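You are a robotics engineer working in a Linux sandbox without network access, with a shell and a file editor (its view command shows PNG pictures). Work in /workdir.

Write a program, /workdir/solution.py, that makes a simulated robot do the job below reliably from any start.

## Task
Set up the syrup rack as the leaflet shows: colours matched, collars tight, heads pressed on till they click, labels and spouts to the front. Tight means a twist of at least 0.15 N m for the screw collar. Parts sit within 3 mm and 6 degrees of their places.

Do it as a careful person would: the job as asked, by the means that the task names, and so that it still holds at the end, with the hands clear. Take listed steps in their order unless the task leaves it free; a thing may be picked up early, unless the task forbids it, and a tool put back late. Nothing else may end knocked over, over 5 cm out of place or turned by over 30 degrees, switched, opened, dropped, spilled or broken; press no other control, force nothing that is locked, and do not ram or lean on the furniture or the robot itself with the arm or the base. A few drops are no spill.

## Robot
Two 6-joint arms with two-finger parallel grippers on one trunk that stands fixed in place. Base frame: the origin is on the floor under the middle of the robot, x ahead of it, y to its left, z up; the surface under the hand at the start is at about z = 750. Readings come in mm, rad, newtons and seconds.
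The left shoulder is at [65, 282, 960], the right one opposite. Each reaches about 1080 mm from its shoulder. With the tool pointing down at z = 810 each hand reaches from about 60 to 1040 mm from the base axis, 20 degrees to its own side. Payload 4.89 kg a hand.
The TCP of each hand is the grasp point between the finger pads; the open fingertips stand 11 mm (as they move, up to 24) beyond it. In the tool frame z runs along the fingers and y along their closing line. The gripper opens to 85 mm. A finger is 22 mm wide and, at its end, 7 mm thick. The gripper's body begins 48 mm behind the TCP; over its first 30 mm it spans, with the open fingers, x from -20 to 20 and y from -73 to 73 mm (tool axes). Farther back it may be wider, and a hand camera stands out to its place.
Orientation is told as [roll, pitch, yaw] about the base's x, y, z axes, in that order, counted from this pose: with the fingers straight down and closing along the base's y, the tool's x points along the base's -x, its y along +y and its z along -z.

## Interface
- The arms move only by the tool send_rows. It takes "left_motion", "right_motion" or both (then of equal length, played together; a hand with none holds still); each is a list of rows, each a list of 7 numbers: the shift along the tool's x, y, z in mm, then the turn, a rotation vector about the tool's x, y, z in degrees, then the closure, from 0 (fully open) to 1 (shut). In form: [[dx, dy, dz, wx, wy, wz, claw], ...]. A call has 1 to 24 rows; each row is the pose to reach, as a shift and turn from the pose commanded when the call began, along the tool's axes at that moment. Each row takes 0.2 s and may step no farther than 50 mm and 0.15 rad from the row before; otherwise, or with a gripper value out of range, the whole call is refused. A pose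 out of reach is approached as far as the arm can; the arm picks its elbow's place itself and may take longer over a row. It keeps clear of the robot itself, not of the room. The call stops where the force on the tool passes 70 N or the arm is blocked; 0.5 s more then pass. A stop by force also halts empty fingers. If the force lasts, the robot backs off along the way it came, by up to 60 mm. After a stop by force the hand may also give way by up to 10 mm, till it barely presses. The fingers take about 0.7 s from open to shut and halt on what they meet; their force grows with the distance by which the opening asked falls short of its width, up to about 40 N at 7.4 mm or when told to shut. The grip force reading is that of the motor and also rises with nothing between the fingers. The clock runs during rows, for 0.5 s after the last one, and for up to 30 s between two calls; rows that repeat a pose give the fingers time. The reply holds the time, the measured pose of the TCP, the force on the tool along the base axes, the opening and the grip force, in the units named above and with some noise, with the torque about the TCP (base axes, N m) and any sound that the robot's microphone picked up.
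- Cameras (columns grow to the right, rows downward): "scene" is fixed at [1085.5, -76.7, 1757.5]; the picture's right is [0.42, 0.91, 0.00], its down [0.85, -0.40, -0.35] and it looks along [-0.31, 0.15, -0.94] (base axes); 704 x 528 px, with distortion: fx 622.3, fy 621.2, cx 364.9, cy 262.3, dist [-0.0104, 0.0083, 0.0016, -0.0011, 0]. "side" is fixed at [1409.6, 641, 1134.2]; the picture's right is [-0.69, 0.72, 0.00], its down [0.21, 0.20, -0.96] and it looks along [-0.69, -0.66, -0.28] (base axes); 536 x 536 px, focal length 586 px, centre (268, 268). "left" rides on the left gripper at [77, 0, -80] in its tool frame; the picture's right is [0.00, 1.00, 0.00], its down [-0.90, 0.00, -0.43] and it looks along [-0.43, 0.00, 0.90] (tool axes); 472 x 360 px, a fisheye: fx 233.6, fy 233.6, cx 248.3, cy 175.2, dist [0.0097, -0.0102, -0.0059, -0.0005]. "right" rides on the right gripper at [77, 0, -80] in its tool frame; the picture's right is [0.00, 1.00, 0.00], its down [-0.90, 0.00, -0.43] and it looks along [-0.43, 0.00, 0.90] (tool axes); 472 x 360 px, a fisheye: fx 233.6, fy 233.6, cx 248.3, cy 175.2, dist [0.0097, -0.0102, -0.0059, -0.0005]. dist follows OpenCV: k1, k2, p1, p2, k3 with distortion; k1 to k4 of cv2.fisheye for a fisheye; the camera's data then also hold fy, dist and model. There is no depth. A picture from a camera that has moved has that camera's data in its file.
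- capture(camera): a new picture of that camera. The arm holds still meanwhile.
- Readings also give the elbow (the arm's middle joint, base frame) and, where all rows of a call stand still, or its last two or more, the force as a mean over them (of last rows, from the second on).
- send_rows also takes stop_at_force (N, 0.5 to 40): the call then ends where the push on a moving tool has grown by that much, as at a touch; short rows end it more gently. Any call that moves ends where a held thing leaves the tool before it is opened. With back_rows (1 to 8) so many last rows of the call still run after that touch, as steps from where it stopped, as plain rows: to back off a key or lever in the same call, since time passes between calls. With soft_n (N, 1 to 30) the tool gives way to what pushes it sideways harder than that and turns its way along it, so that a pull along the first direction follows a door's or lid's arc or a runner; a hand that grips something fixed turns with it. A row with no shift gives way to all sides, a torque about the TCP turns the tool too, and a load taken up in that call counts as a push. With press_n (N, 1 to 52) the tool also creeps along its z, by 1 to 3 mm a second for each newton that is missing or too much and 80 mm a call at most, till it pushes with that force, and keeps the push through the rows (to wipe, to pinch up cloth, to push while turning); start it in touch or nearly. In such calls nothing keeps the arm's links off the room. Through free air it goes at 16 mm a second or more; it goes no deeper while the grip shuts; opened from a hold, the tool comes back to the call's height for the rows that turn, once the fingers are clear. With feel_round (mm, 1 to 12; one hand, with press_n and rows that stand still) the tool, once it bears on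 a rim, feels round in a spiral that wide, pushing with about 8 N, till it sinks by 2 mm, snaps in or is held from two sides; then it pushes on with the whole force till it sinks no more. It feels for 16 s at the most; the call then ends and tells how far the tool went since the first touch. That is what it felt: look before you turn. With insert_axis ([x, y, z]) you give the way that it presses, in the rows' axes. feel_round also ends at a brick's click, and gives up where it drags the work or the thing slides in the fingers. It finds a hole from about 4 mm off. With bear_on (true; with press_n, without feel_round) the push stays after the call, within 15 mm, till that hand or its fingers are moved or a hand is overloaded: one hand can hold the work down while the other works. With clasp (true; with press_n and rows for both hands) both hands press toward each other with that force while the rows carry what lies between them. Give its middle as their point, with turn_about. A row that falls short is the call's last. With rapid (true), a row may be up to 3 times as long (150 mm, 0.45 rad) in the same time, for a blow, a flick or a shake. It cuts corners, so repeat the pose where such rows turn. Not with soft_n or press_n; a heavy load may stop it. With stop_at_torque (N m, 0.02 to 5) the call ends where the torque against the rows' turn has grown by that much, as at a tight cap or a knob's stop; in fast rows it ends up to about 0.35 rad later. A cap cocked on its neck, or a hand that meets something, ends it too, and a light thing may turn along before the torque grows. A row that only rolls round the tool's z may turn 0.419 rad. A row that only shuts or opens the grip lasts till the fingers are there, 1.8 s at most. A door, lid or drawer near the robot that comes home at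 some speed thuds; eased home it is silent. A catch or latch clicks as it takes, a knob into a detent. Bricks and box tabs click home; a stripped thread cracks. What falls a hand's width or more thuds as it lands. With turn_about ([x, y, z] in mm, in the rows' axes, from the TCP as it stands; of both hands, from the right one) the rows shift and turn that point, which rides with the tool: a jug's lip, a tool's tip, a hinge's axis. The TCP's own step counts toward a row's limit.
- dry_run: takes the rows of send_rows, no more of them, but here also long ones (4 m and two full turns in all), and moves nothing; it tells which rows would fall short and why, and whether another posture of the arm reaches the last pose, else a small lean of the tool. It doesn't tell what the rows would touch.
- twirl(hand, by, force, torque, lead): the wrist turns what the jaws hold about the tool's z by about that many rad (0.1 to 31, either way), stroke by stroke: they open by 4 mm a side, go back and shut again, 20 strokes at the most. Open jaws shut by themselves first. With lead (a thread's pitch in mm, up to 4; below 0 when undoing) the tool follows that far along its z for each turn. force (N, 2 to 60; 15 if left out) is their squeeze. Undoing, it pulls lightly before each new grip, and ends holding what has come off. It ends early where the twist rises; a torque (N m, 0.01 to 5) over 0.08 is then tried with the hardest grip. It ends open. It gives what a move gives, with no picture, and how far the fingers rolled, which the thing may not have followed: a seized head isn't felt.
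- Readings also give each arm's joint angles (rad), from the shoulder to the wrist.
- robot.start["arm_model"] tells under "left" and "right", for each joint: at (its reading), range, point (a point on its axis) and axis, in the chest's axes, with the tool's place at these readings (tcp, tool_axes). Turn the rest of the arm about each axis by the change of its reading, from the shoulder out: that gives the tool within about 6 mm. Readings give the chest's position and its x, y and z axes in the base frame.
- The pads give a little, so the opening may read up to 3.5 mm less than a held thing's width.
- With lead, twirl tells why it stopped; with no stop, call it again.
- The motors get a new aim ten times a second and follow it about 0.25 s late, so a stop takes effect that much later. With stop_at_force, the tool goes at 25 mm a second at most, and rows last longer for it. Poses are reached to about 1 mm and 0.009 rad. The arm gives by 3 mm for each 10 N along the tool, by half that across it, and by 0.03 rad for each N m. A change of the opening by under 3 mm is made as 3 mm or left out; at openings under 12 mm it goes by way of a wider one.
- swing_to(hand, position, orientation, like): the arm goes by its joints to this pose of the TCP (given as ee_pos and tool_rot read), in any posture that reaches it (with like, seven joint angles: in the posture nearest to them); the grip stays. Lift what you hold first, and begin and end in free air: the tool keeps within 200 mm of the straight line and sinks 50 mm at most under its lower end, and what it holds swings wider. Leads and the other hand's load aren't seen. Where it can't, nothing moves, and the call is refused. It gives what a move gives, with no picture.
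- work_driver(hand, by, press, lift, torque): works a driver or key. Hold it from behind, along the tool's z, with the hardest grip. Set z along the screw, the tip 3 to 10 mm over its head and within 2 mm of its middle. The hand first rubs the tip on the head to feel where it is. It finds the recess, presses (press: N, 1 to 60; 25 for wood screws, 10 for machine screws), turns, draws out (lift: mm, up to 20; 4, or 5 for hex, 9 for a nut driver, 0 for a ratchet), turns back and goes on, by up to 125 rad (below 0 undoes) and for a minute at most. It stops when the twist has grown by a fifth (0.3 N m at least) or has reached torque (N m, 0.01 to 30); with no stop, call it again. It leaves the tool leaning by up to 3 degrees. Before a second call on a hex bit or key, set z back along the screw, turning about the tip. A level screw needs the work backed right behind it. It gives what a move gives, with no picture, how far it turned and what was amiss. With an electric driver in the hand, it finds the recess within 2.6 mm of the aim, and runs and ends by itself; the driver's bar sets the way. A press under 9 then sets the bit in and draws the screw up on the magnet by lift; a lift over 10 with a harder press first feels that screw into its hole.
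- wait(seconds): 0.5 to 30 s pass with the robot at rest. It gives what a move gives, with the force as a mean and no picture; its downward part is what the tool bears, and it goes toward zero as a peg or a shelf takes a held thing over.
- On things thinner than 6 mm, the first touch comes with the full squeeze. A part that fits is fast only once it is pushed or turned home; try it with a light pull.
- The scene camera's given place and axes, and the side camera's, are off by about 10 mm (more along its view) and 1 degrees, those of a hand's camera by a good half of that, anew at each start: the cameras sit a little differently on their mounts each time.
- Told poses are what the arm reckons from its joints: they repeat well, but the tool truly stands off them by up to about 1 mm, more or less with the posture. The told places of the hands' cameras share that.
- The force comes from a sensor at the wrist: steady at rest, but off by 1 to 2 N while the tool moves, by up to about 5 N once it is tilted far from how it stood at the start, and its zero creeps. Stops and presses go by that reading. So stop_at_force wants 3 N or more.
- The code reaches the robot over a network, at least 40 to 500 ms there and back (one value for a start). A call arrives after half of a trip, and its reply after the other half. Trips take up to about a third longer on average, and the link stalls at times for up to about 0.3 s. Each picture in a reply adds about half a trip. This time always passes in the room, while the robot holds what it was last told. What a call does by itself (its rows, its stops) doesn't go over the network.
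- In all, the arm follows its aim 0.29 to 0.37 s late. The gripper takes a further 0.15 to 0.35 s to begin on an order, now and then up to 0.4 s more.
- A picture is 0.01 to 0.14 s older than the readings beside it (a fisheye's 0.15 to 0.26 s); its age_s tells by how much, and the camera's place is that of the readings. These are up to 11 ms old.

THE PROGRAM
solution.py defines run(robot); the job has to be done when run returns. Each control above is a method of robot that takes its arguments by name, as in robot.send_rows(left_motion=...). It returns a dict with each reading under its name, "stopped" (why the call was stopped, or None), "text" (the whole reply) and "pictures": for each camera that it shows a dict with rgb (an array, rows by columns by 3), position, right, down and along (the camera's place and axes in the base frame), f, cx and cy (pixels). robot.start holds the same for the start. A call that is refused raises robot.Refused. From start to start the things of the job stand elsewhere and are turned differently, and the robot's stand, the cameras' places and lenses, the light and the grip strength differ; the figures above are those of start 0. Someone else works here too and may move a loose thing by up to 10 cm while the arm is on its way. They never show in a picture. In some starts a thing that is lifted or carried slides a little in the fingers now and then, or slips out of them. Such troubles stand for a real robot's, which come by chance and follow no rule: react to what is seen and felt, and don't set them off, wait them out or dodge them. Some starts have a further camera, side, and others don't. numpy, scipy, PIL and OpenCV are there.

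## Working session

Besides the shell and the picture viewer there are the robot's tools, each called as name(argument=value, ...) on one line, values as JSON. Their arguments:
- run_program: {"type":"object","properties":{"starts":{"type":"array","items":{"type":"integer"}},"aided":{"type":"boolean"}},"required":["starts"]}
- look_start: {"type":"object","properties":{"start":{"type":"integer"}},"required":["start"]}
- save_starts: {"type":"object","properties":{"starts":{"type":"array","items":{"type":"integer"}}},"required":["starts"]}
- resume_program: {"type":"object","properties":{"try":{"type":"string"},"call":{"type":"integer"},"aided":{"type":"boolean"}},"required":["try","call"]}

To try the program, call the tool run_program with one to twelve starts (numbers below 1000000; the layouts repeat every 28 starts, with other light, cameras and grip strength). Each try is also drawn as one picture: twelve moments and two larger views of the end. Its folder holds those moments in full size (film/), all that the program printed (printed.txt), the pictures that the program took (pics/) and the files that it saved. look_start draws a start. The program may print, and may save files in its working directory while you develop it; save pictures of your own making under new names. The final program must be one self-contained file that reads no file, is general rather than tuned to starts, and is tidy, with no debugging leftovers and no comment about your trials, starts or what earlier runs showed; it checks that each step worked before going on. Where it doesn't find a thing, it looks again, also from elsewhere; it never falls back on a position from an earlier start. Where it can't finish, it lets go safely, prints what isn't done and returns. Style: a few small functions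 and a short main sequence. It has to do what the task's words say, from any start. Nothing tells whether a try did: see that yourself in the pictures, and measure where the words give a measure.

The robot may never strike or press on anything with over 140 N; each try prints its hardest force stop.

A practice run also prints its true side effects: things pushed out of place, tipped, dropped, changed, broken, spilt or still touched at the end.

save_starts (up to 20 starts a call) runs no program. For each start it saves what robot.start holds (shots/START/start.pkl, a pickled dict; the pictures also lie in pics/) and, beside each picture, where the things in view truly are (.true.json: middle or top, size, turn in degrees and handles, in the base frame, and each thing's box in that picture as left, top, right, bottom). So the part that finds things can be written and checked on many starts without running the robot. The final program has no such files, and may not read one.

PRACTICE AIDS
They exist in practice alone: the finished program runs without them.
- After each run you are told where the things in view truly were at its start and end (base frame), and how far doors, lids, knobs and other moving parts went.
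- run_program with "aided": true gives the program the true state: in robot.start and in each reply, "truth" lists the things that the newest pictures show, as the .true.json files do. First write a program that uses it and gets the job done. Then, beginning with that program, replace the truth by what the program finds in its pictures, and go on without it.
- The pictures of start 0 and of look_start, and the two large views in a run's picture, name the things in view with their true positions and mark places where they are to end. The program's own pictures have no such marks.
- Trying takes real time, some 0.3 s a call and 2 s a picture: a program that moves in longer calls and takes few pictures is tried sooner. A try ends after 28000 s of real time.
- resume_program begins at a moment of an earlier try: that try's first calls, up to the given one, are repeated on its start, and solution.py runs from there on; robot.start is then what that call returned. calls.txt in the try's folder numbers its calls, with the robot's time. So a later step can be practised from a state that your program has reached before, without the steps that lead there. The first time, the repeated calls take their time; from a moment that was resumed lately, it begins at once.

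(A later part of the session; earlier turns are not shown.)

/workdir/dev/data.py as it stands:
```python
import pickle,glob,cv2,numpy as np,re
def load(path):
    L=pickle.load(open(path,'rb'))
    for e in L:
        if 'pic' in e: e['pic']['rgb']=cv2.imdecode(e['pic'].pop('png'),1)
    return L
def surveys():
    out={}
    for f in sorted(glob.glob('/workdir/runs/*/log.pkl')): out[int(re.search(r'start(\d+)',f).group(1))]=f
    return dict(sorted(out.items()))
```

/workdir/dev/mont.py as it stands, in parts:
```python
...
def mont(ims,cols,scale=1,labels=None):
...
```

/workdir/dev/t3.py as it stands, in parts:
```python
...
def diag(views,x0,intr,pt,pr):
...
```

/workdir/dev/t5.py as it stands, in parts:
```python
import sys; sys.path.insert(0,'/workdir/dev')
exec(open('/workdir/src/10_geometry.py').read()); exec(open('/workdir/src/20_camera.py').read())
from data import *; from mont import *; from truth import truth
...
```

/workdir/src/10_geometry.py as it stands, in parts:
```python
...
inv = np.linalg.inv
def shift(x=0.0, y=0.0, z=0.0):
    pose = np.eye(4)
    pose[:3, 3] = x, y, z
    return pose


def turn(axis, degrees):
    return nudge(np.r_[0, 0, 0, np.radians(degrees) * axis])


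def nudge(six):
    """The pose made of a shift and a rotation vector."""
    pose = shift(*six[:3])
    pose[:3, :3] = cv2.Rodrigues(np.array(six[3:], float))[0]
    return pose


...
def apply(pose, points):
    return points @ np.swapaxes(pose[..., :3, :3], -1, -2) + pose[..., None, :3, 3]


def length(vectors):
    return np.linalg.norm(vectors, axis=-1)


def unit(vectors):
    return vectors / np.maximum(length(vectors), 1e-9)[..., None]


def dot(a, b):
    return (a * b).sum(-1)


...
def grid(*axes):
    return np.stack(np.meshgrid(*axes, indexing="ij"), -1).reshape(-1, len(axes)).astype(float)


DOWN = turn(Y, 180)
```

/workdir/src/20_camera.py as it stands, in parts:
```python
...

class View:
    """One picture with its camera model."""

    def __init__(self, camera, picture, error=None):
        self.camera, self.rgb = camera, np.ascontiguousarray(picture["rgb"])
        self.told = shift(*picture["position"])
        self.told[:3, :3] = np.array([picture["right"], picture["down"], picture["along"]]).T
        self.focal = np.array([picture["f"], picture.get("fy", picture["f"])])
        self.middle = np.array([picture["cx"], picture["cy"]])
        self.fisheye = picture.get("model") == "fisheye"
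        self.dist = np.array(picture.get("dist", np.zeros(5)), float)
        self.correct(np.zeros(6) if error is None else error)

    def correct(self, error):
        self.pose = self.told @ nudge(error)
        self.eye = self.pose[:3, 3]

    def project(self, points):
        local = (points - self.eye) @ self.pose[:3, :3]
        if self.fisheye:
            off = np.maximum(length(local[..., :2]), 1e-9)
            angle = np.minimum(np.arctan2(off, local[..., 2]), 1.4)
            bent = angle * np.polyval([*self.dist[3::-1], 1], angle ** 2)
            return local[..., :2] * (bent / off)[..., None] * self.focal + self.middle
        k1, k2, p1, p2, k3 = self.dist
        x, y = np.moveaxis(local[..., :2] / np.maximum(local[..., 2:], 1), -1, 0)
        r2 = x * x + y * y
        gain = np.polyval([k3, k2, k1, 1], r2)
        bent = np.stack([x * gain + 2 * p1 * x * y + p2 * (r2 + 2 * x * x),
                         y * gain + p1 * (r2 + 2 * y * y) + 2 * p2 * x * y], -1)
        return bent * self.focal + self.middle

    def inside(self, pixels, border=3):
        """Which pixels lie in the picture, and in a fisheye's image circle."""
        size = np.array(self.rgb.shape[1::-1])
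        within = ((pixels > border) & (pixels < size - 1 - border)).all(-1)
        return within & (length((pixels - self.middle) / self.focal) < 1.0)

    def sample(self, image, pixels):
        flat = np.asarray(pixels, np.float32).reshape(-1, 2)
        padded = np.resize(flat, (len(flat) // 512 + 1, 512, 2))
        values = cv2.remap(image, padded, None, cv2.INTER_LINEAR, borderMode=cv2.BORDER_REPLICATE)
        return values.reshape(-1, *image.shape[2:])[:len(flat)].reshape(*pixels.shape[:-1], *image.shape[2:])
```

View /workdir/view/a.png

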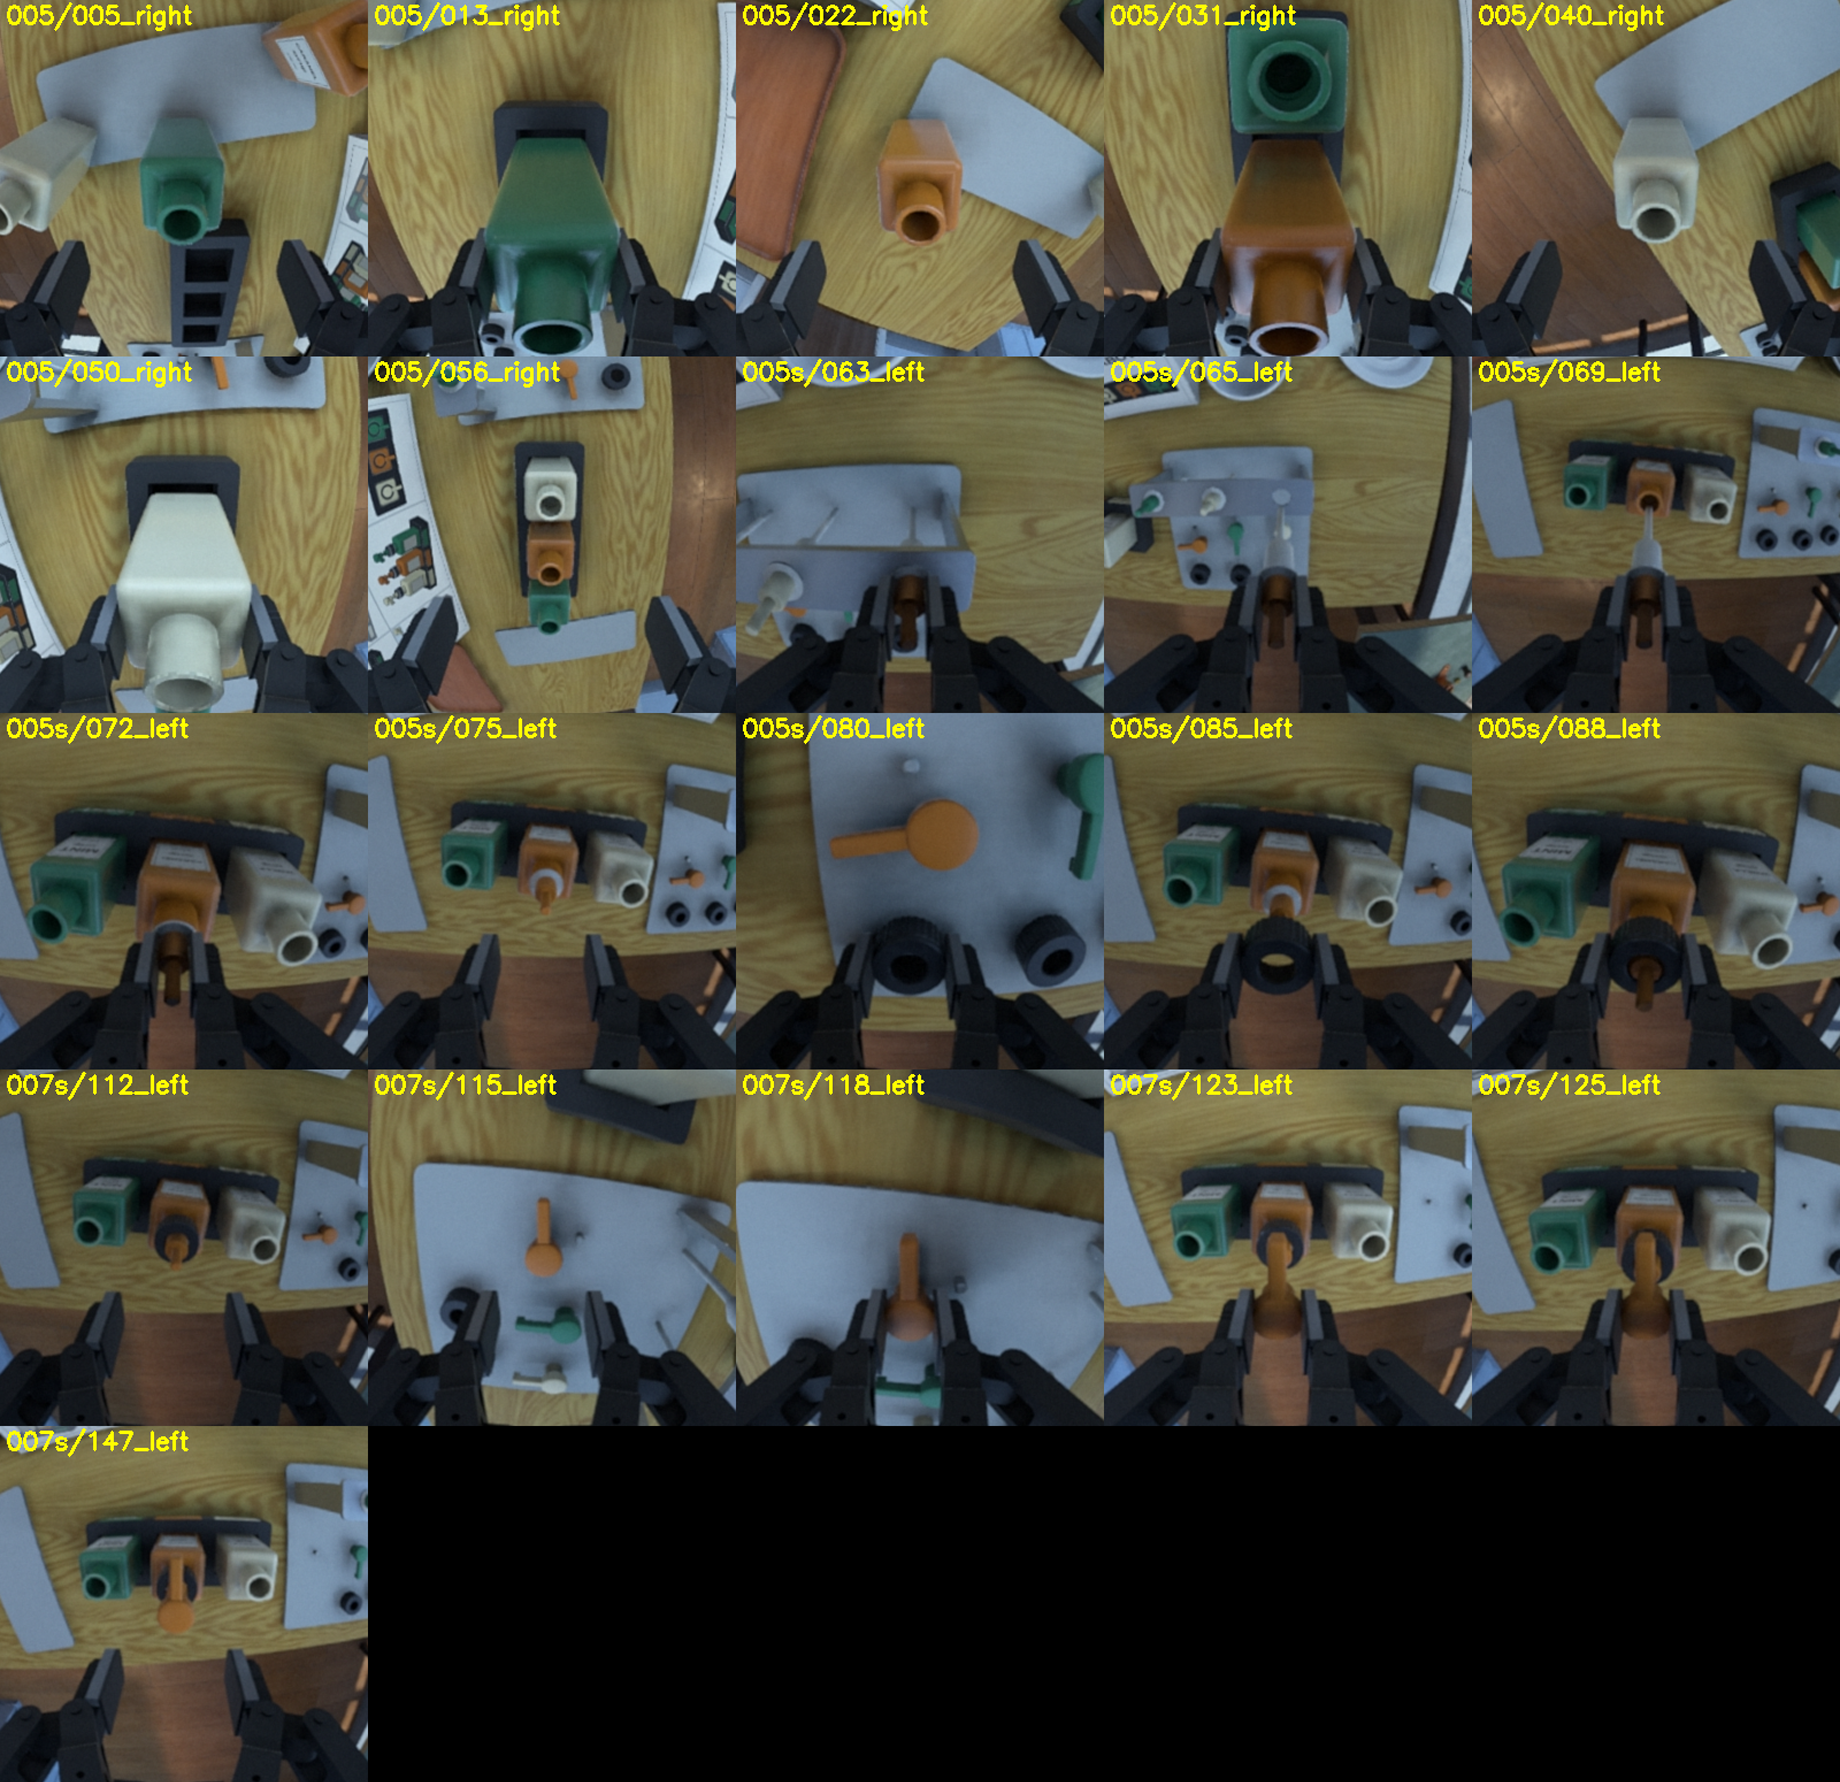

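```bash
cd /workdir && cat > src/30_shapes.py <<'E'

# ---------------------------------------------------------------- the things and their shapes

TABLE = 750.0
COLOURS = ("cream", "orange", "green")
POCKETS = dict(zip(COLOURS, (-70.0, 0.0, 70.0)))
UPRIGHT_FACE = turn(X, 90)


class Part:
    """A prism with rounded corners (a cylinder by default); without height it is a mark on a face."""

    def __init__(self, width, depth, low, high, radius=None, at=np.eye(4), tint="own"):
        self.half = np.array([width, depth, high - low]) / 2
        self.radius = width / 2 if radius is None else radius
        self.at, self.tint, self.solid = at @ shift(z=(low + high) / 2), tint, high > low

    def outline(self, step):
        """Corners of the polygon that stands for the cross-section."""
        angles = np.radians(grid(np.arange(4) * 90, np.linspace(0, 90, 7 if self.radius > 6 else 3)))
        quarter, angle = angles[:, 0] + np.pi / 4, angles.sum(1)
        corners = (np.sign(np.c_[np.cos(quarter), np.sin(quarter)]) * (self.half[:2] - self.radius)
                   + self.radius * np.c_[np.cos(angle), np.sin(angle)])
        return np.concatenate([np.linspace(a, b, int(np.ceil(length(b - a) / step - 1e-6)), endpoint=False)
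                               for a, b in zip(corners, np.roll(corners, -1, 0))])

    def edges(self, step):
        """Short pieces of edge: rows of middle, run and the normals of the two faces that meet there."""
        corners = np.pad(self.outline(step), ((0, 0), (0, 1)))
        runs = np.roll(corners, -1, 0) - corners
        sides, ups, top = unit(np.cross(runs, Z)), np.tile(Z, (len(runs), 1)), self.half[2]
        pieces = [(corners + runs / 2 + top * Z, runs, sides, ups)]
        if self.solid:
            count = int(np.ceil(2 * top / step))
            pieces.append((corners + runs / 2 - top * Z, runs, sides, -ups))
            pieces += [(corners + top * ((2 * k + 1) / count - 1) * Z, ups * 2 * top / count, sides, np.roll(sides, 1, 0))
                       for k in range(count)]
        rows = np.concatenate([np.stack(piece, 1) for piece in pieces])
        rows = rows[dot(rows[:, 2], rows[:, 3]) < 0.9999] @ self.at[:3, :3].T
        rows[:, 0] += self.at[:3, 3]
        return rows

    def gap(self, points):
        """Signed distance from points in the part's own frame."""
        over = np.abs(points) - self.half
        flat = over[..., :2] + self.radius
        side = length(np.maximum(flat, 0)) + np.minimum(flat.max(-1), 0) - self.radius
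        return np.hypot(np.maximum(side, 0), np.maximum(over[..., 2], 0)) + np.minimum(np.maximum(side, over[..., 2]), 0)


class Shape:
    def __init__(self, step, *parts):
        self.parts, self.solids = parts, [part for part in parts if part.solid]
        edges = [part.edges(step) for part in parts]
        self.edges = np.concatenate(edges)
        self.part_of = np.repeat(np.arange(len(parts)), [len(rows) for rows in edges])
        self.marks = np.array([not part.solid for part in parts])[self.part_of]
        self.tints = np.array([part.tint for part in parts])[self.part_of]
        self.size = length(self.edges[:, 0]).max()


SHAPES = {
    "rack": Shape(12, Part(230, 86, -18, 18, 8),
                  *[Part(53, 53, 18, 18, 2, shift(x), "hole") for x in POCKETS.values()]),
    "flask": Shape(9, Part(50, 50, -69, 47, 6), Part(25, 25, 47, 69), Part(19, 19, 69, 69, tint="hole")),
    "pump": Shape(5, Part(8, 8, 20, 42), Part(16, 16, 2, 20), Part(26, 26, 0, 2, tint="pale"),
                  Part(16, 16, -35, 0, tint="pale"), Part(5, 5, -118, -35, tint="pale")),
    "collar": Shape(5, Part(35, 35, -10, 10), Part(17, 17, 10, 10, tint="hole")),
    "head": Shape(4, Part(25, 25, 0, 12.5), Part(14, 14, -12.5, 0), Part(8, 30, 4, 11, 2, shift(y=-25.5))),
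    "board": Shape(16, Part(250, 230, 0, 6, 10), Part(36, 214, 124, 128, 2, shift(-85)),
                   *[Part(36, 6, 6, 124, 1, shift(-85, y)) for y in (-100, 100)]),
    "leaflet": Shape(30, Part(297, 420, -3, 0, 1, turn(Y, 63) @ shift(-148.5))),
}


class Thing:
    def __init__(self, kind, colour, pose=None):
        self.kind, self.colour, self.shape, self.pose = kind, colour, SHAPES[kind], pose

    @property
    def place(self):
        return self.pose[:3, 3]

    def at(self, pose):
        return Thing(self.kind, self.colour, pose)

    def gap(self, points):
        return np.min([part.gap(apply(inv(self.pose @ part.at), points)) for part in self.shape.solids], 0)

    def hides(self, points, eye):
        """Which points lie behind this thing, seen from the eye."""
        hidden = np.zeros(len(points), bool)
        for part in self.shape.solids:
            into = inv(self.pose @ part.at)
            starts, half = apply(into, points), part.half - [0.3 * part.radius + 0.2] * np.array([1, 1, 0]) - 0.2
            ways = apply(into, eye[None]) - starts + 1e-9
            a, b = (-half - starts) / ways, (half - starts) / ways
            hidden |= np.maximum(np.minimum(a, b).max(1), 0) < np.minimum(np.maximum(a, b).min(1), 1)
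        return hidden

    def outline(self, eye):
        """The pieces of edge that the eye has in outline: places, outward directions, lengths, indices."""
        rows = self.shape.edges @ self.pose[:3, :3].T
        points = rows[:, 0] + self.place
        rays = unit(eye - points)
        facing = dot(rows[:, 2:], rays[:, None])
        shown = np.flatnonzero(np.where(self.shape.marks, facing[:, 1] > 0.35, facing.prod(1) < 0))
        rows, across = rows[shown], np.cross(rows[shown, 1], rays[shown])
        outward = rows[:, 2] + rows[:, 3] * ~self.shape.marks[shown, None]
        return points[shown], unit(across) * np.sign(dot(across, outward))[:, None], length(across), shown
E
cat > src/25_calibration.py <<'E'

# ---------------------------------------------------------------- calibration on the grain of the table top

CAMERAS = ("left", "right", "scene")
CELL = 1.5
MAP_X, MAP_Y = np.arange(380, 1040, CELL), np.arange(-750, 750, CELL)
MAP = grid(MAP_X, MAP_Y, [TABLE]).reshape(len(MAP_X), len(MAP_Y), 3)


def table_picture(view):
    """The view laid out on the table's plane, and where it shows bare wood near by."""
    pixels = view.project(MAP)
    seen = view.inside(pixels)
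    if view.fisheye:
        seen &= (pixels[..., 1] < 0.6 * len(view.rgb)) & (length(MAP - view.eye) < 620)
    return view.sample(view.rgb[..., 1].astype(np.float32), pixels), seen, view.sample(view.tint("wood"), pixels)


def grain_map(view):
    green, seen, wood = table_picture(view)
    grain = np.log(green + 10)
    grain = cv2.GaussianBlur(grain, (0, 0), 1.2) - cv2.GaussianBlur(grain, (0, 0), 5)
    grain /= np.sqrt(cv2.GaussianBlur(grain * grain, (0, 0), 5) + 1e-4)
    return grain, cv2.erode((seen & (wood > 0.1)).astype(np.uint8), np.ones((33, 33))) > 0


def match_patch(first, second, u, v, reach, size=14):
    """How far a patch of one map lies off in the other, and the weight matrix of that; None if unsure."""
    wide = size + reach
    scores = cv2.matchTemplate(second[u - wide:u + wide + 1, v - wide:v + wide + 1],
                               first[u - size:u + size + 1, v - size:v + size + 1], cv2.TM_CCOEFF_NORMED)
    m, n = np.unravel_index(scores.argmax(), scores.shape)
    if scores[m, n] < 0.7 or min(m, n) == 0 or max(m, n) == 2 * reach:
        return None
    w = scores[m - 1:m + 2, n - 1:n + 2]
    slope, mixed = np.array([w[2, 1] - w[0, 1], w[1, 2] - w[1, 0]]) / 2, (w[0, 2] + w[2, 0] - w[2, 2] - w[0, 0]) / 4
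    bend = np.array([[2 * w[1, 1] - w[2, 1] - w[0, 1], mixed], [mixed, 2 * w[1, 1] - w[1, 2] - w[1, 0]]])
    if np.linalg.eigvalsh(bend)[0] < 0.015:
        return None
    return CELL * (np.array([m, n]) - reach + np.linalg.solve(bend, slope)), np.linalg.cholesky(bend / 0.1).T


def grain_matches(views, reach):
    """Pairs of views with the rays (in their cameras' axes) that meet the same spot of wood."""
    maps, found = [grain_map(view) for view in views], []
    spots = grid(range(40, len(MAP_X) - 40, 16), range(40, len(MAP_Y) - 40, 16)).astype(int)
    for pair in itertools.combinations(range(len(views)), 2):
        (first, good), (second, also) = maps[pair[0]], maps[pair[1]]
        for u, v in spots[(good & also)[tuple(spots.T)]]:
            match = match_patch(first, second, u, v, reach)
            if match:
                ends = MAP[u, v], MAP[u, v] + [*match[0], 0]
                found.append((pair, [(end - views[k].eye) @ views[k].pose[:3, :3] for k, end in zip(pair, ends)], match[1]))
    return [np.array(column) for column in zip(*found)]


def calibrate(views):
    """How each camera sits off its told place: the errors that make all views agree on the table's grain."""
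    cameras, told = [CAMERAS.index(view.camera) for view in views], np.array([view.told for view in views])
    spread = np.r_[np.tile([6, 6, 6, 0.012, 0.012, 0.012], 2), [15] * 3, [0.03] * 3, 0.5, [0.3] * 3 * len(views)]

    def misfit(x):
        poses = told @ np.array([nudge(error) for error in x[:18].reshape(3, 6)])[cameras]
        eyes, ways = (poses[:, :3, 3] + x[19:].reshape(-1, 3))[pairs], (poses[pairs, :3, :3] @ rays[..., None])[..., 0]
        spots = eyes + ways * ((TABLE + x[18] - eyes[..., 2]) / ways[..., 2])[..., None]
        return (weights @ (spots[:, 0] - spots[:, 1])[:, :2, None]).ravel()

    x = np.zeros(len(spread))
    for reach, scales in ((18, (4, 4, 4, 1.5, 1.5, 1.5, 0.5, 0.5)), (3, (0.4, 0.4, 0.4))):
        pairs, rays, weights = grain_matches(views, reach)
        for scale in scales:
            off = misfit(x)
            slopes = np.array([misfit(x + step) - off for step in np.diag(spread * 1e-3)]).T * 1e3
            trust = np.repeat((1 + (length(off.reshape(-1, 2)) / scale) ** 2) ** -2, 2) / (2 * scale) ** 2
            x -= spread * np.linalg.solve(slopes.T @ (slopes * trust[:, None]) + np.eye(len(x)),
                                          slopes.T @ (trust * off) + x / spread)
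        for view, camera in zip(views, cameras):
            view.correct(x[6 * camera:6 * camera + 6])
    return dict(zip(CAMERAS, x[:18].reshape(3, 6)))
E
mv src/25_calibration.py src/40_calibration.py
cat > dev/t6.py <<'E'
# chroma statistics of raw pictures relative to table
import sys; sys.path.insert(0,'/workdir/dev')
for f in ('10_geometry','20_camera','30_shapes'): exec(open(f'/workdir/src/{f}.py').read())
from data import *; from mont import *
np.set_printoptions(precision=2,suppress=True,linewidth=200)
def chroma(rgb):
    l=np.log(rgb.astype(np.float32)+6); return np.stack([l[...,0]-l[...,1],l[...,1]-l[...,2],l[...,1]],-1)
for s,f in surveys().items():
    L=load(f); out=[]
    for k in (0,1,4,6,7,11,14,19):
        if k>=len(L): continue
        e=L[k]; v=View(e['cam'],e['pic']); P=grid(np.arange(560,880,8),np.arange(-550,550,8),[750]); px=v.project(P); ok=v.inside(px)&((px[:,1]<215)|(not v.fisheye))
        c=v.sample(chroma(v.rgb),px[ok]); w=(c[:,1]>.3)&(c[:,0]>-.2)&(c[:,0]<.35); m=np.median(c[w],0)
        out.append('%s%d %.2f %.2f %3d'%(e['cam'][0],100*w.mean(),m[0],m[1],np.exp(m[2])))
    print(s,' | '.join(out))
E
python3 dev/t6.py
```

```text
0 s58 0.04 0.38 116 | r44 0.13 0.42 151 | r46 0.13 0.42 148 | r49 0.12 0.42 153 | r56 0.12 0.42 158 | l41 0.03 0.37 123 | l47 0.03 0.38 114 | l40 0.02 0.37 112
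1 s63 0.08 0.42 109 | r56 0.07 0.42 140 | r56 0.07 0.43 135 | r54 0.06 0.42 131 | r53 0.06 0.42 140 | l50 0.06 0.39 110 | l52 0.06 0.41 101 | l42 0.06 0.37 108
2 s59 0.05 0.40 117 | r52 0.06 0.40 132 | r55 0.06 0.40 131 | r53 0.06 0.40 148 | r57 0.06 0.40 139 | l43 0.07 0.40 122 | l47 0.07 0.41 105 | l32 0.07 0.39 115
3 s56 0.06 0.42  94 | r43 0.04 0.40 114 | r51 0.04 0.40 104 | r45 0.04 0.41 105 | r41 0.03 0.40 109 | l46 0.04 0.40 126 | l47 0.04 0.40 123 | l45 0.07 0.43 198
4 s62 0.06 0.41 116 | r44 0.07 0.39 129 | r45 0.07 0.40 134 | r40 0.07 0.39 133 | r50 0.07 0.39 140 | l49 0.07 0.40 116 | l46 0.06 0.40 110 | l51 0.08 0.40 118
5 s61 0.06 0.42  98 | r52 0.09 0.41 112 | r52 0.09 0.41 120 | r49 0.09 0.41 114 | r50 0.09 0.41 122 | l48 0.05 0.41  98 | l50 0.05 0.41  93 | l38 0.04 0.39  90
6 s60 0.02 0.38 104 | r49 0.04 0.38 100 | r52 0.04 0.39 101 | r51 0.05 0.39 104 | r48 0.03 0.38 104 | l51 0.08 0.46 168 | l50 0.06 0.42 106 | l48 0.07 0.43 166
7 s51 0.06 0.39 163 | r53 0.04 0.41 134 | r56 0.04 0.41 138 | r50 0.04 0.41 141 | r48 0.04 0.41 145 | l37 0.01 0.37 102 | l49 0.01 0.38 110 | l32 0.01 0.36 101
8 s60 0.07 0.44  95 | r58 0.14 0.43 110 | r55 0.14 0.44 134 | r50 0.14 0.44 139 | r56 0.14 0.44 132 | l49 0.08 0.43 101 | l47 0.08 0.44 109 | l36 0.09 0.43 107
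9 s62 0.02 0.38 125 | r52 0.04 0.37 145 | r56 0.04 0.37 151 | r51 0.04 0.37 149 | r54 0.04 0.37 163 | l46 0.01 0.38 106 | l47 0.01 0.39 106 | l42 0.00 0.36 101
10 s50 0.05 0.38 133 | r35 0.05 0.36 152 | r42 0.05 0.37 150 | r45 0.05 0.37 150 | r42 0.05 0.37 144 | l39 0.02 0.36 117 | l46 0.02 0.37 127 | l41 0.02 0.37 109
11 s61 0.05 0.44 128 | r52 0.05 0.42 113 | r47 0.05 0.41 124 | r51 0.06 0.41 138 | r46 0.05 0.42 124 | l49 0.08 0.46 157 | l49 0.07 0.42 134 | l45 0.07 0.41 170
12 s58 0.09 0.46  98 | r46 0.06 0.39 146 | r51 0.06 0.40 143 | r52 0.06 0.40 144 | r59 0.07 0.40 148 | l47 0.07 0.41 130 | l48 0.07 0.42 107 | l41 0.07 0.40 115
13 s60 0.03 0.38 105 | r51 0.04 0.38 118 | r55 0.04 0.38 113 | r52 0.04 0.38 118 | r47 0.05 0.39 106 | l44 0.04 0.38  98 | l51 0.04 0.38  98 | l41 0.07 0.42 113
14 s56 0.03 0.40 109 | r53 0.05 0.41 188 | r54 0.05 0.41 170 | r53 0.05 0.41 173 | r52 0.05 0.41 166 | l46 0.05 0.39 109 | l47 0.05 0.39 103 | l50 0.06 0.39 112
15 s58 0.05 0.38 125 | r48 0.09 0.38 133 | r53 0.08 0.38 136 | r48 0.08 0.37 147 | r51 0.08 0.38 143 | l36 0.03 0.35 122 | l42 0.03 0.35 125 | l28 0.04 0.35 116
16 s63 0.06 0.40 110 | r54 0.06 0.38 125 | r57 0.05 0.38 123 | r50 0.05 0.38 125 | r52 0.05 0.38 125 | l47 0.03 0.39 114 | l53 0.03 0.39  99 | l44 0.06 0.42 114
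19 s52 0.01 0.35 116 | r47 0.05 0.37 136 | r44 0.05 0.37 148 | r36 0.05 0.37 150 | r41 0.05 0.37 146 | l52 0.02 0.45 105 | l52 0.02 0.45 113 | l51 0.03 0.44 111
20 s64 0.07 0.42 128 | r51 0.09 0.42 136 | r51 0.09 0.43 143 | r52 0.08 0.42 147 | r54 0.09 0.43 146 | l54 0.06 0.40 135 | l54 0.06 0.40 135 | l48 0.06 0.38 122
21 s50 0.03 0.38 104 | r39 0.06 0.40 103 | r44 0.06 0.41 100 | r42 0.06 0.41 110 | r39 0.06 0.39 101 | l42 0.07 0.40  99 | l37 0.06 0.41  91 | l43 0.06 0.38 102
22 s52 0.10 0.46  91 | r49 0.08 0.40 118 | r38 0.08 0.39 122 | r45 0.09 0.40 136 | r40 0.08 0.39 131 | l40 0.09 0.47 178 | l48 0.06 0.40 154 | l35 0.07 0.43 161
23 s45 0.10 0.44 133 | r41 0.03 0.39 135 | r44 0.03 0.39 159 | r43 0.03 0.38 145 | r61 0.03 0.37 140 | l42 0.05 0.44  64 | l41 0.06 0.46  64 | l35 0.05 0.43  67
25 s57 0.05 0.41 100 | r46 0.05 0.37 103 | r44 0.04 0.37 118 | r37 0.04 0.37 122 | r47 0.05 0.38 109 | l42 0.05 0.47 205 | l41 0.04 0.41 209 | l42 0.03 0.41 216
26 s60 0.05 0.40 104 | r40 0.03 0.33  90 | r48 0.03 0.34  94 | r48 0.06 0.35 101 | r45 0.04 0.34 101 | l40 0.14 0.50 207 | l47 0.13 0.47 190 | l37 0.12 0.47 222
27 s54 0.03 0.38  95 | r52 0.09 0.41 102 | r54 0.09 0.41  96 | r52 0.09 0.41 100 | r53 0.09 0.40 107 | l42 0.01 0.38 103 | l43 0.00 0.37  87 | l51 0.03 0.40 110
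```

```bash
cd /workdir && python3 - <<'E'
import re
s=open('src/20_camera.py').read()
s=s.replace('''

class View:''','''
# Log ratios red/green and green/blue and log brightness, all relative to the table's wood: (low, high) of each.
TINTS = {
    "wood": ((-0.08, 0.10), (-0.12, 0.2), (-0.8, 1.0)),
}


class View:''')
s=s.replace('''        self.correct(np.zeros(6) if error is None else error)
''','''        self.correct(np.zeros(6) if error is None else error)
        self.smooth = cv2.GaussianBlur(self.rgb.astype(np.float32), (0, 0), 0.6)
        red, green, blue = np.moveaxis(np.log(self.smooth + 6), -1, 0)
        hues = np.stack([red - green, green - blue, green], -1)
        self.hues, self.tints = hues - self.wood_hue(hues), {}

    def wood_hue(self, hues):
        """The colour of the table's wood in the shade, which is the yardstick for all others."""
        pixels = self.project(grid(np.arange(500, 900, 6), np.arange(-600, 600, 6), [TABLE]))
        found = self.sample(hues, pixels[self.inside(pixels)])
        found = found[(np.abs(found[:, 0] - 0.06) < 0.15) & (np.abs(found[:, 1] - 0.44) < 0.18) & (found[:, 2] > 3.6)]
        if len(found) < 30:
            return np.float32([0.06, 0.4, 4.8])
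        return np.median(found[found[:, 2] < np.percentile(found[:, 2], 15) + 0.35], 0)

    def tint(self, name):
        """For each pixel, from 0 to 1, how well it goes with that colour."""
        if name not in self.tints:
            low, high = np.float32(TINTS[name]).T
            beyond = np.maximum(np.maximum(low - self.hues, self.hues - high), 0) / np.float32([0.04, 0.04, 0.15])
            self.tints[name] = np.exp(-dot(beyond, beyond) / 2)
        return self.tints[name]
''')
open('src/20_camera.py','w').write(s)
s=open('src/30_shapes.py').read().replace('TABLE = 750.0\n','')
open('src/30_shapes.py','w').write(s)
s=open('src/10_geometry.py').read().replace('DOWN = turn(Y, 180)','DOWN = turn(Y, 180)\nTABLE = 750.0')
open('src/10_geometry.py','w').write(s)
E
cat > dev/env.py <<'E'
import sys,time,glob,os,pickle,types; sys.path.insert(0,'/workdir/dev')
for _f in sorted(glob.glob('/workdir/src/*.py')): exec(compile(open(_f).read(),_f,'exec'))
from data import *; from mont import *
np.set_printoptions(precision=2,suppress=True,linewidth=200)
def views_of(s):
    L=load(surveys()[s]); f=f'/workdir/cache/cal{s}.pkl'
    if not os.path.exists(f):
        pickle.dump(calibrate([View(e['cam'],e['pic']) for e in L if e['tag'] in('survey','scene')]),open(f,'wb'))
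    E=pickle.load(open(f,'rb')); V=[]; T={}
    for e in L:
        v=View(e['cam'],e['pic'],E[e['cam']]); v.tag=e['tag']; v.read=e['read']; V.append(v)
        for t in e['truth']: T.setdefault((t['name'],tuple(t['centre'])),t)
    return V,list(T.values())
FL={'vanilla':'cream','caramel':'orange','mint':'green'}
def true_things(T):
    out=[]
    for t in T:
        n=t['name']; P=shift(*t['centre'])@turn(Z,t['yaw']); w=n.split()
        if n=='syrup rack': th=Thing('rack','dark',P)
        elif w[-1]=='flask': th=Thing('flask',FL[w[0]],P)
        elif w[-1]=='pump': th=Thing('pump',w[0],P@shift(z=38))
        elif w[-1]=='head': th=Thing('head',w[0],P@shift(y=14))
        elif w[-1]=='collar': th=Thing('collar','dark',P)
        elif n.startswith('wide'): th=Thing('board','pale',shift(*t['centre'][:2],750)@turn(Z,t['yaw']-90))
        elif n=='leaflet': th=Thing('leaflet','pale',shift(*t['centre'][:2],750)@turn(Z,t['yaw']-90)@shift(96.5))
        else: continue
        th.t=t; out.append(th)
    return out
def overlay(v,things,scale=3,about=None,size=60,col=(0,0,255)):
    im=cv2.resize(v.rgb[...,::-1],None,fx=scale,fy=scale,interpolation=cv2.INTER_CUBIC)
    for th in things:
        p,m,l,i=th.outline(v.eye); ok=~np.any([o.hides(p,v.eye) for o in things],0)
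        for u in (v.project(p[ok])+.5)*scale-.5: cv2.circle(im,tuple(np.round(u*16).astype(int)),14,col,-1,cv2.LINE_AA,4)
    if about is not None:
        c=((v.project(np.array([about],float))[0]+.5)*scale).astype(int); r=size*scale
        im=cv2.copyMakeBorder(im,2*r,2*r,2*r,2*r,cv2.BORDER_CONSTANT); c=np.clip(c,-r,np.array(im.shape[1::-1])-3*r)+2*r
        im=im[c[1]-r:c[1]+r,c[0]-r:c[0]+r]
    return im
E
mkdir -p cache; cat > dev/t7.py <<'E'
exec(open('/workdir/dev/env.py').read())
for s in list(surveys())[int(sys.argv[1])::2]:
    t=time.time(); V,T=views_of(s); E=pickle.load(open(f'cache/cal{s}.pkl','rb'))
    print(s,*[(E[c]*[1,1,1,57.3,57.3,57.3]).round(1) for c in CAMERAS],round(time.time()-t,1))
E
export OMP_NUM_THREADS=1 OPENBLAS_NUM_THREADS=1; (python3 dev/t7.py 0 > /tmp/a.txt 2>&1 & python3 dev/t7.py 1 > /tmp/b.txt 2>&1; wait); cat /tmp/a.txt /tmp/b.txt | tr -s ' ' | head -12
```

```text
0 [-0.1 -1.4 -9. -0. -0. 0.1] [ 0.3 -4. -8.5 -0.3 -0.3 0.2] [ -1.2 1.9 -11.2 -1.3 0.2 -0.6] 3.7
2 [-3. 2.2 12.8 0. 0.1 -0.2] [-6.4 -1.9 15.6 -0.6 0.6 0.4] [ 6.3 -4. 0.4 -0. 0.4 0.3] 3.9
4 [-2.3 -0.2 -4.8 -0. 0. 0.7] [ 0.9 -3.9 0.4 -0. -0.3 0.4] [-4.1 3.9 6.8 -0.1 -0.8 0.9] 3.6
6 [ -0.5 -3.6 -10.8 -0.7 -0.5 0.2] [ 5.5 -1.7 7.3 0.1 -0.2 -0.4] [-11.8 2.1 11.3 -1.2 -0.4 0.7] 3.3
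8 [-3.1 3.2 -8.5 -0.6 -0.2 0.2] [-0.1 -1.3 3.1 -0.5 0.7 0.3] [ 1.9 10.1 10.9 0.3 0.6 -0.6] 3.6
10 [-2.1 -2.8 4.4 0.1 -0.3 0.4] [-0.8 5.4 -6.7 -0.4 -0.1 -0.3] [ 2.6 -2.5 2.7 0. 0.5 0.2] 3.2
12 [ 2.2 1.3 -7. 0.6 0.1 0.4] [-1.6 -2.2 -6.9 -0.2 -0.6 0.4] [ -3.2 2.7 -17.8 0.5 -0.5 0.3] 3.3
14 [ 8.9 1.6 -14.3 -0. 0.8 -0.3] [ -2.1 -2.6 -15. -0.4 0.4 -0.3] [-3.1 -3.5 17.2 0.3 -1. -0. ] 3.2
16 [-1.3 -0.9 2.9 0.6 -0. 0. ] [ 5.6 -4.5 5.1 -0.1 -0.4 -0.1] [ -1. 0.1 -10.4 0. 0.7 -0.1] 3.6
20 [ 2.7 -0. 5.3 0.3 -0.2 -0.3] [ 1. -2.4 4.5 -0. 0.4 -0.8] [-9.4 14.6 2.6 0.5 0.4 -1.5] 3.7
22 [ 0.5 -1.5 -5.6 0.1 0. -0.2] [ 2.2 -0.5 -5. 0.1 -0.5 0.4] [ -7.3 -2.9 -22.5 -0.3 -0.5 -0.4] 3.6
25 [ 1.6 -2.6 -7.1 -0.6 0.3 -0.5] [ 5.8 0.2 9. -0.1 0.7 0.2] [-7.6 -1.7 18. 0.1 0.1 -0.7] 3.2
```

```bash
cd /workdir && cat > dev/t8.py <<'E'
exec(open('/workdir/dev/env.py').read())
V,T=views_of(1); TH=true_things(T); g=lambda k,c=None:[t for t in TH if t.kind==k and c in(None,t.colour)][0]
ims=[]
for k,th,sz in ((7,g('flask','cream'),40),(8,g('flask','orange'),40),(9,g('flask','green'),40),(2,g('flask','green'),40),(17,g('pump','green'),40),(17,g('pump','orange'),40),(12,g('pump','orange'),40),(11,g('pump','cream'),40),(19,g('head','orange'),40),(19,g('head','green'),40),(19,g('collar'),40),(12,g('head','cream'),40)):
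    ims.append(overlay(V[k],TH,5,th.place,sz))
ims2=[overlay(V[k],TH,2)[:520] for k in (10,12,15,16)]
a=mont(ims,4); b=mont(ims2,2); cv2.imwrite('view/a.png',a); cv2.imwrite('view/b.png',b)
E
python3 dev/t8.py
```

```text
(no output)
```

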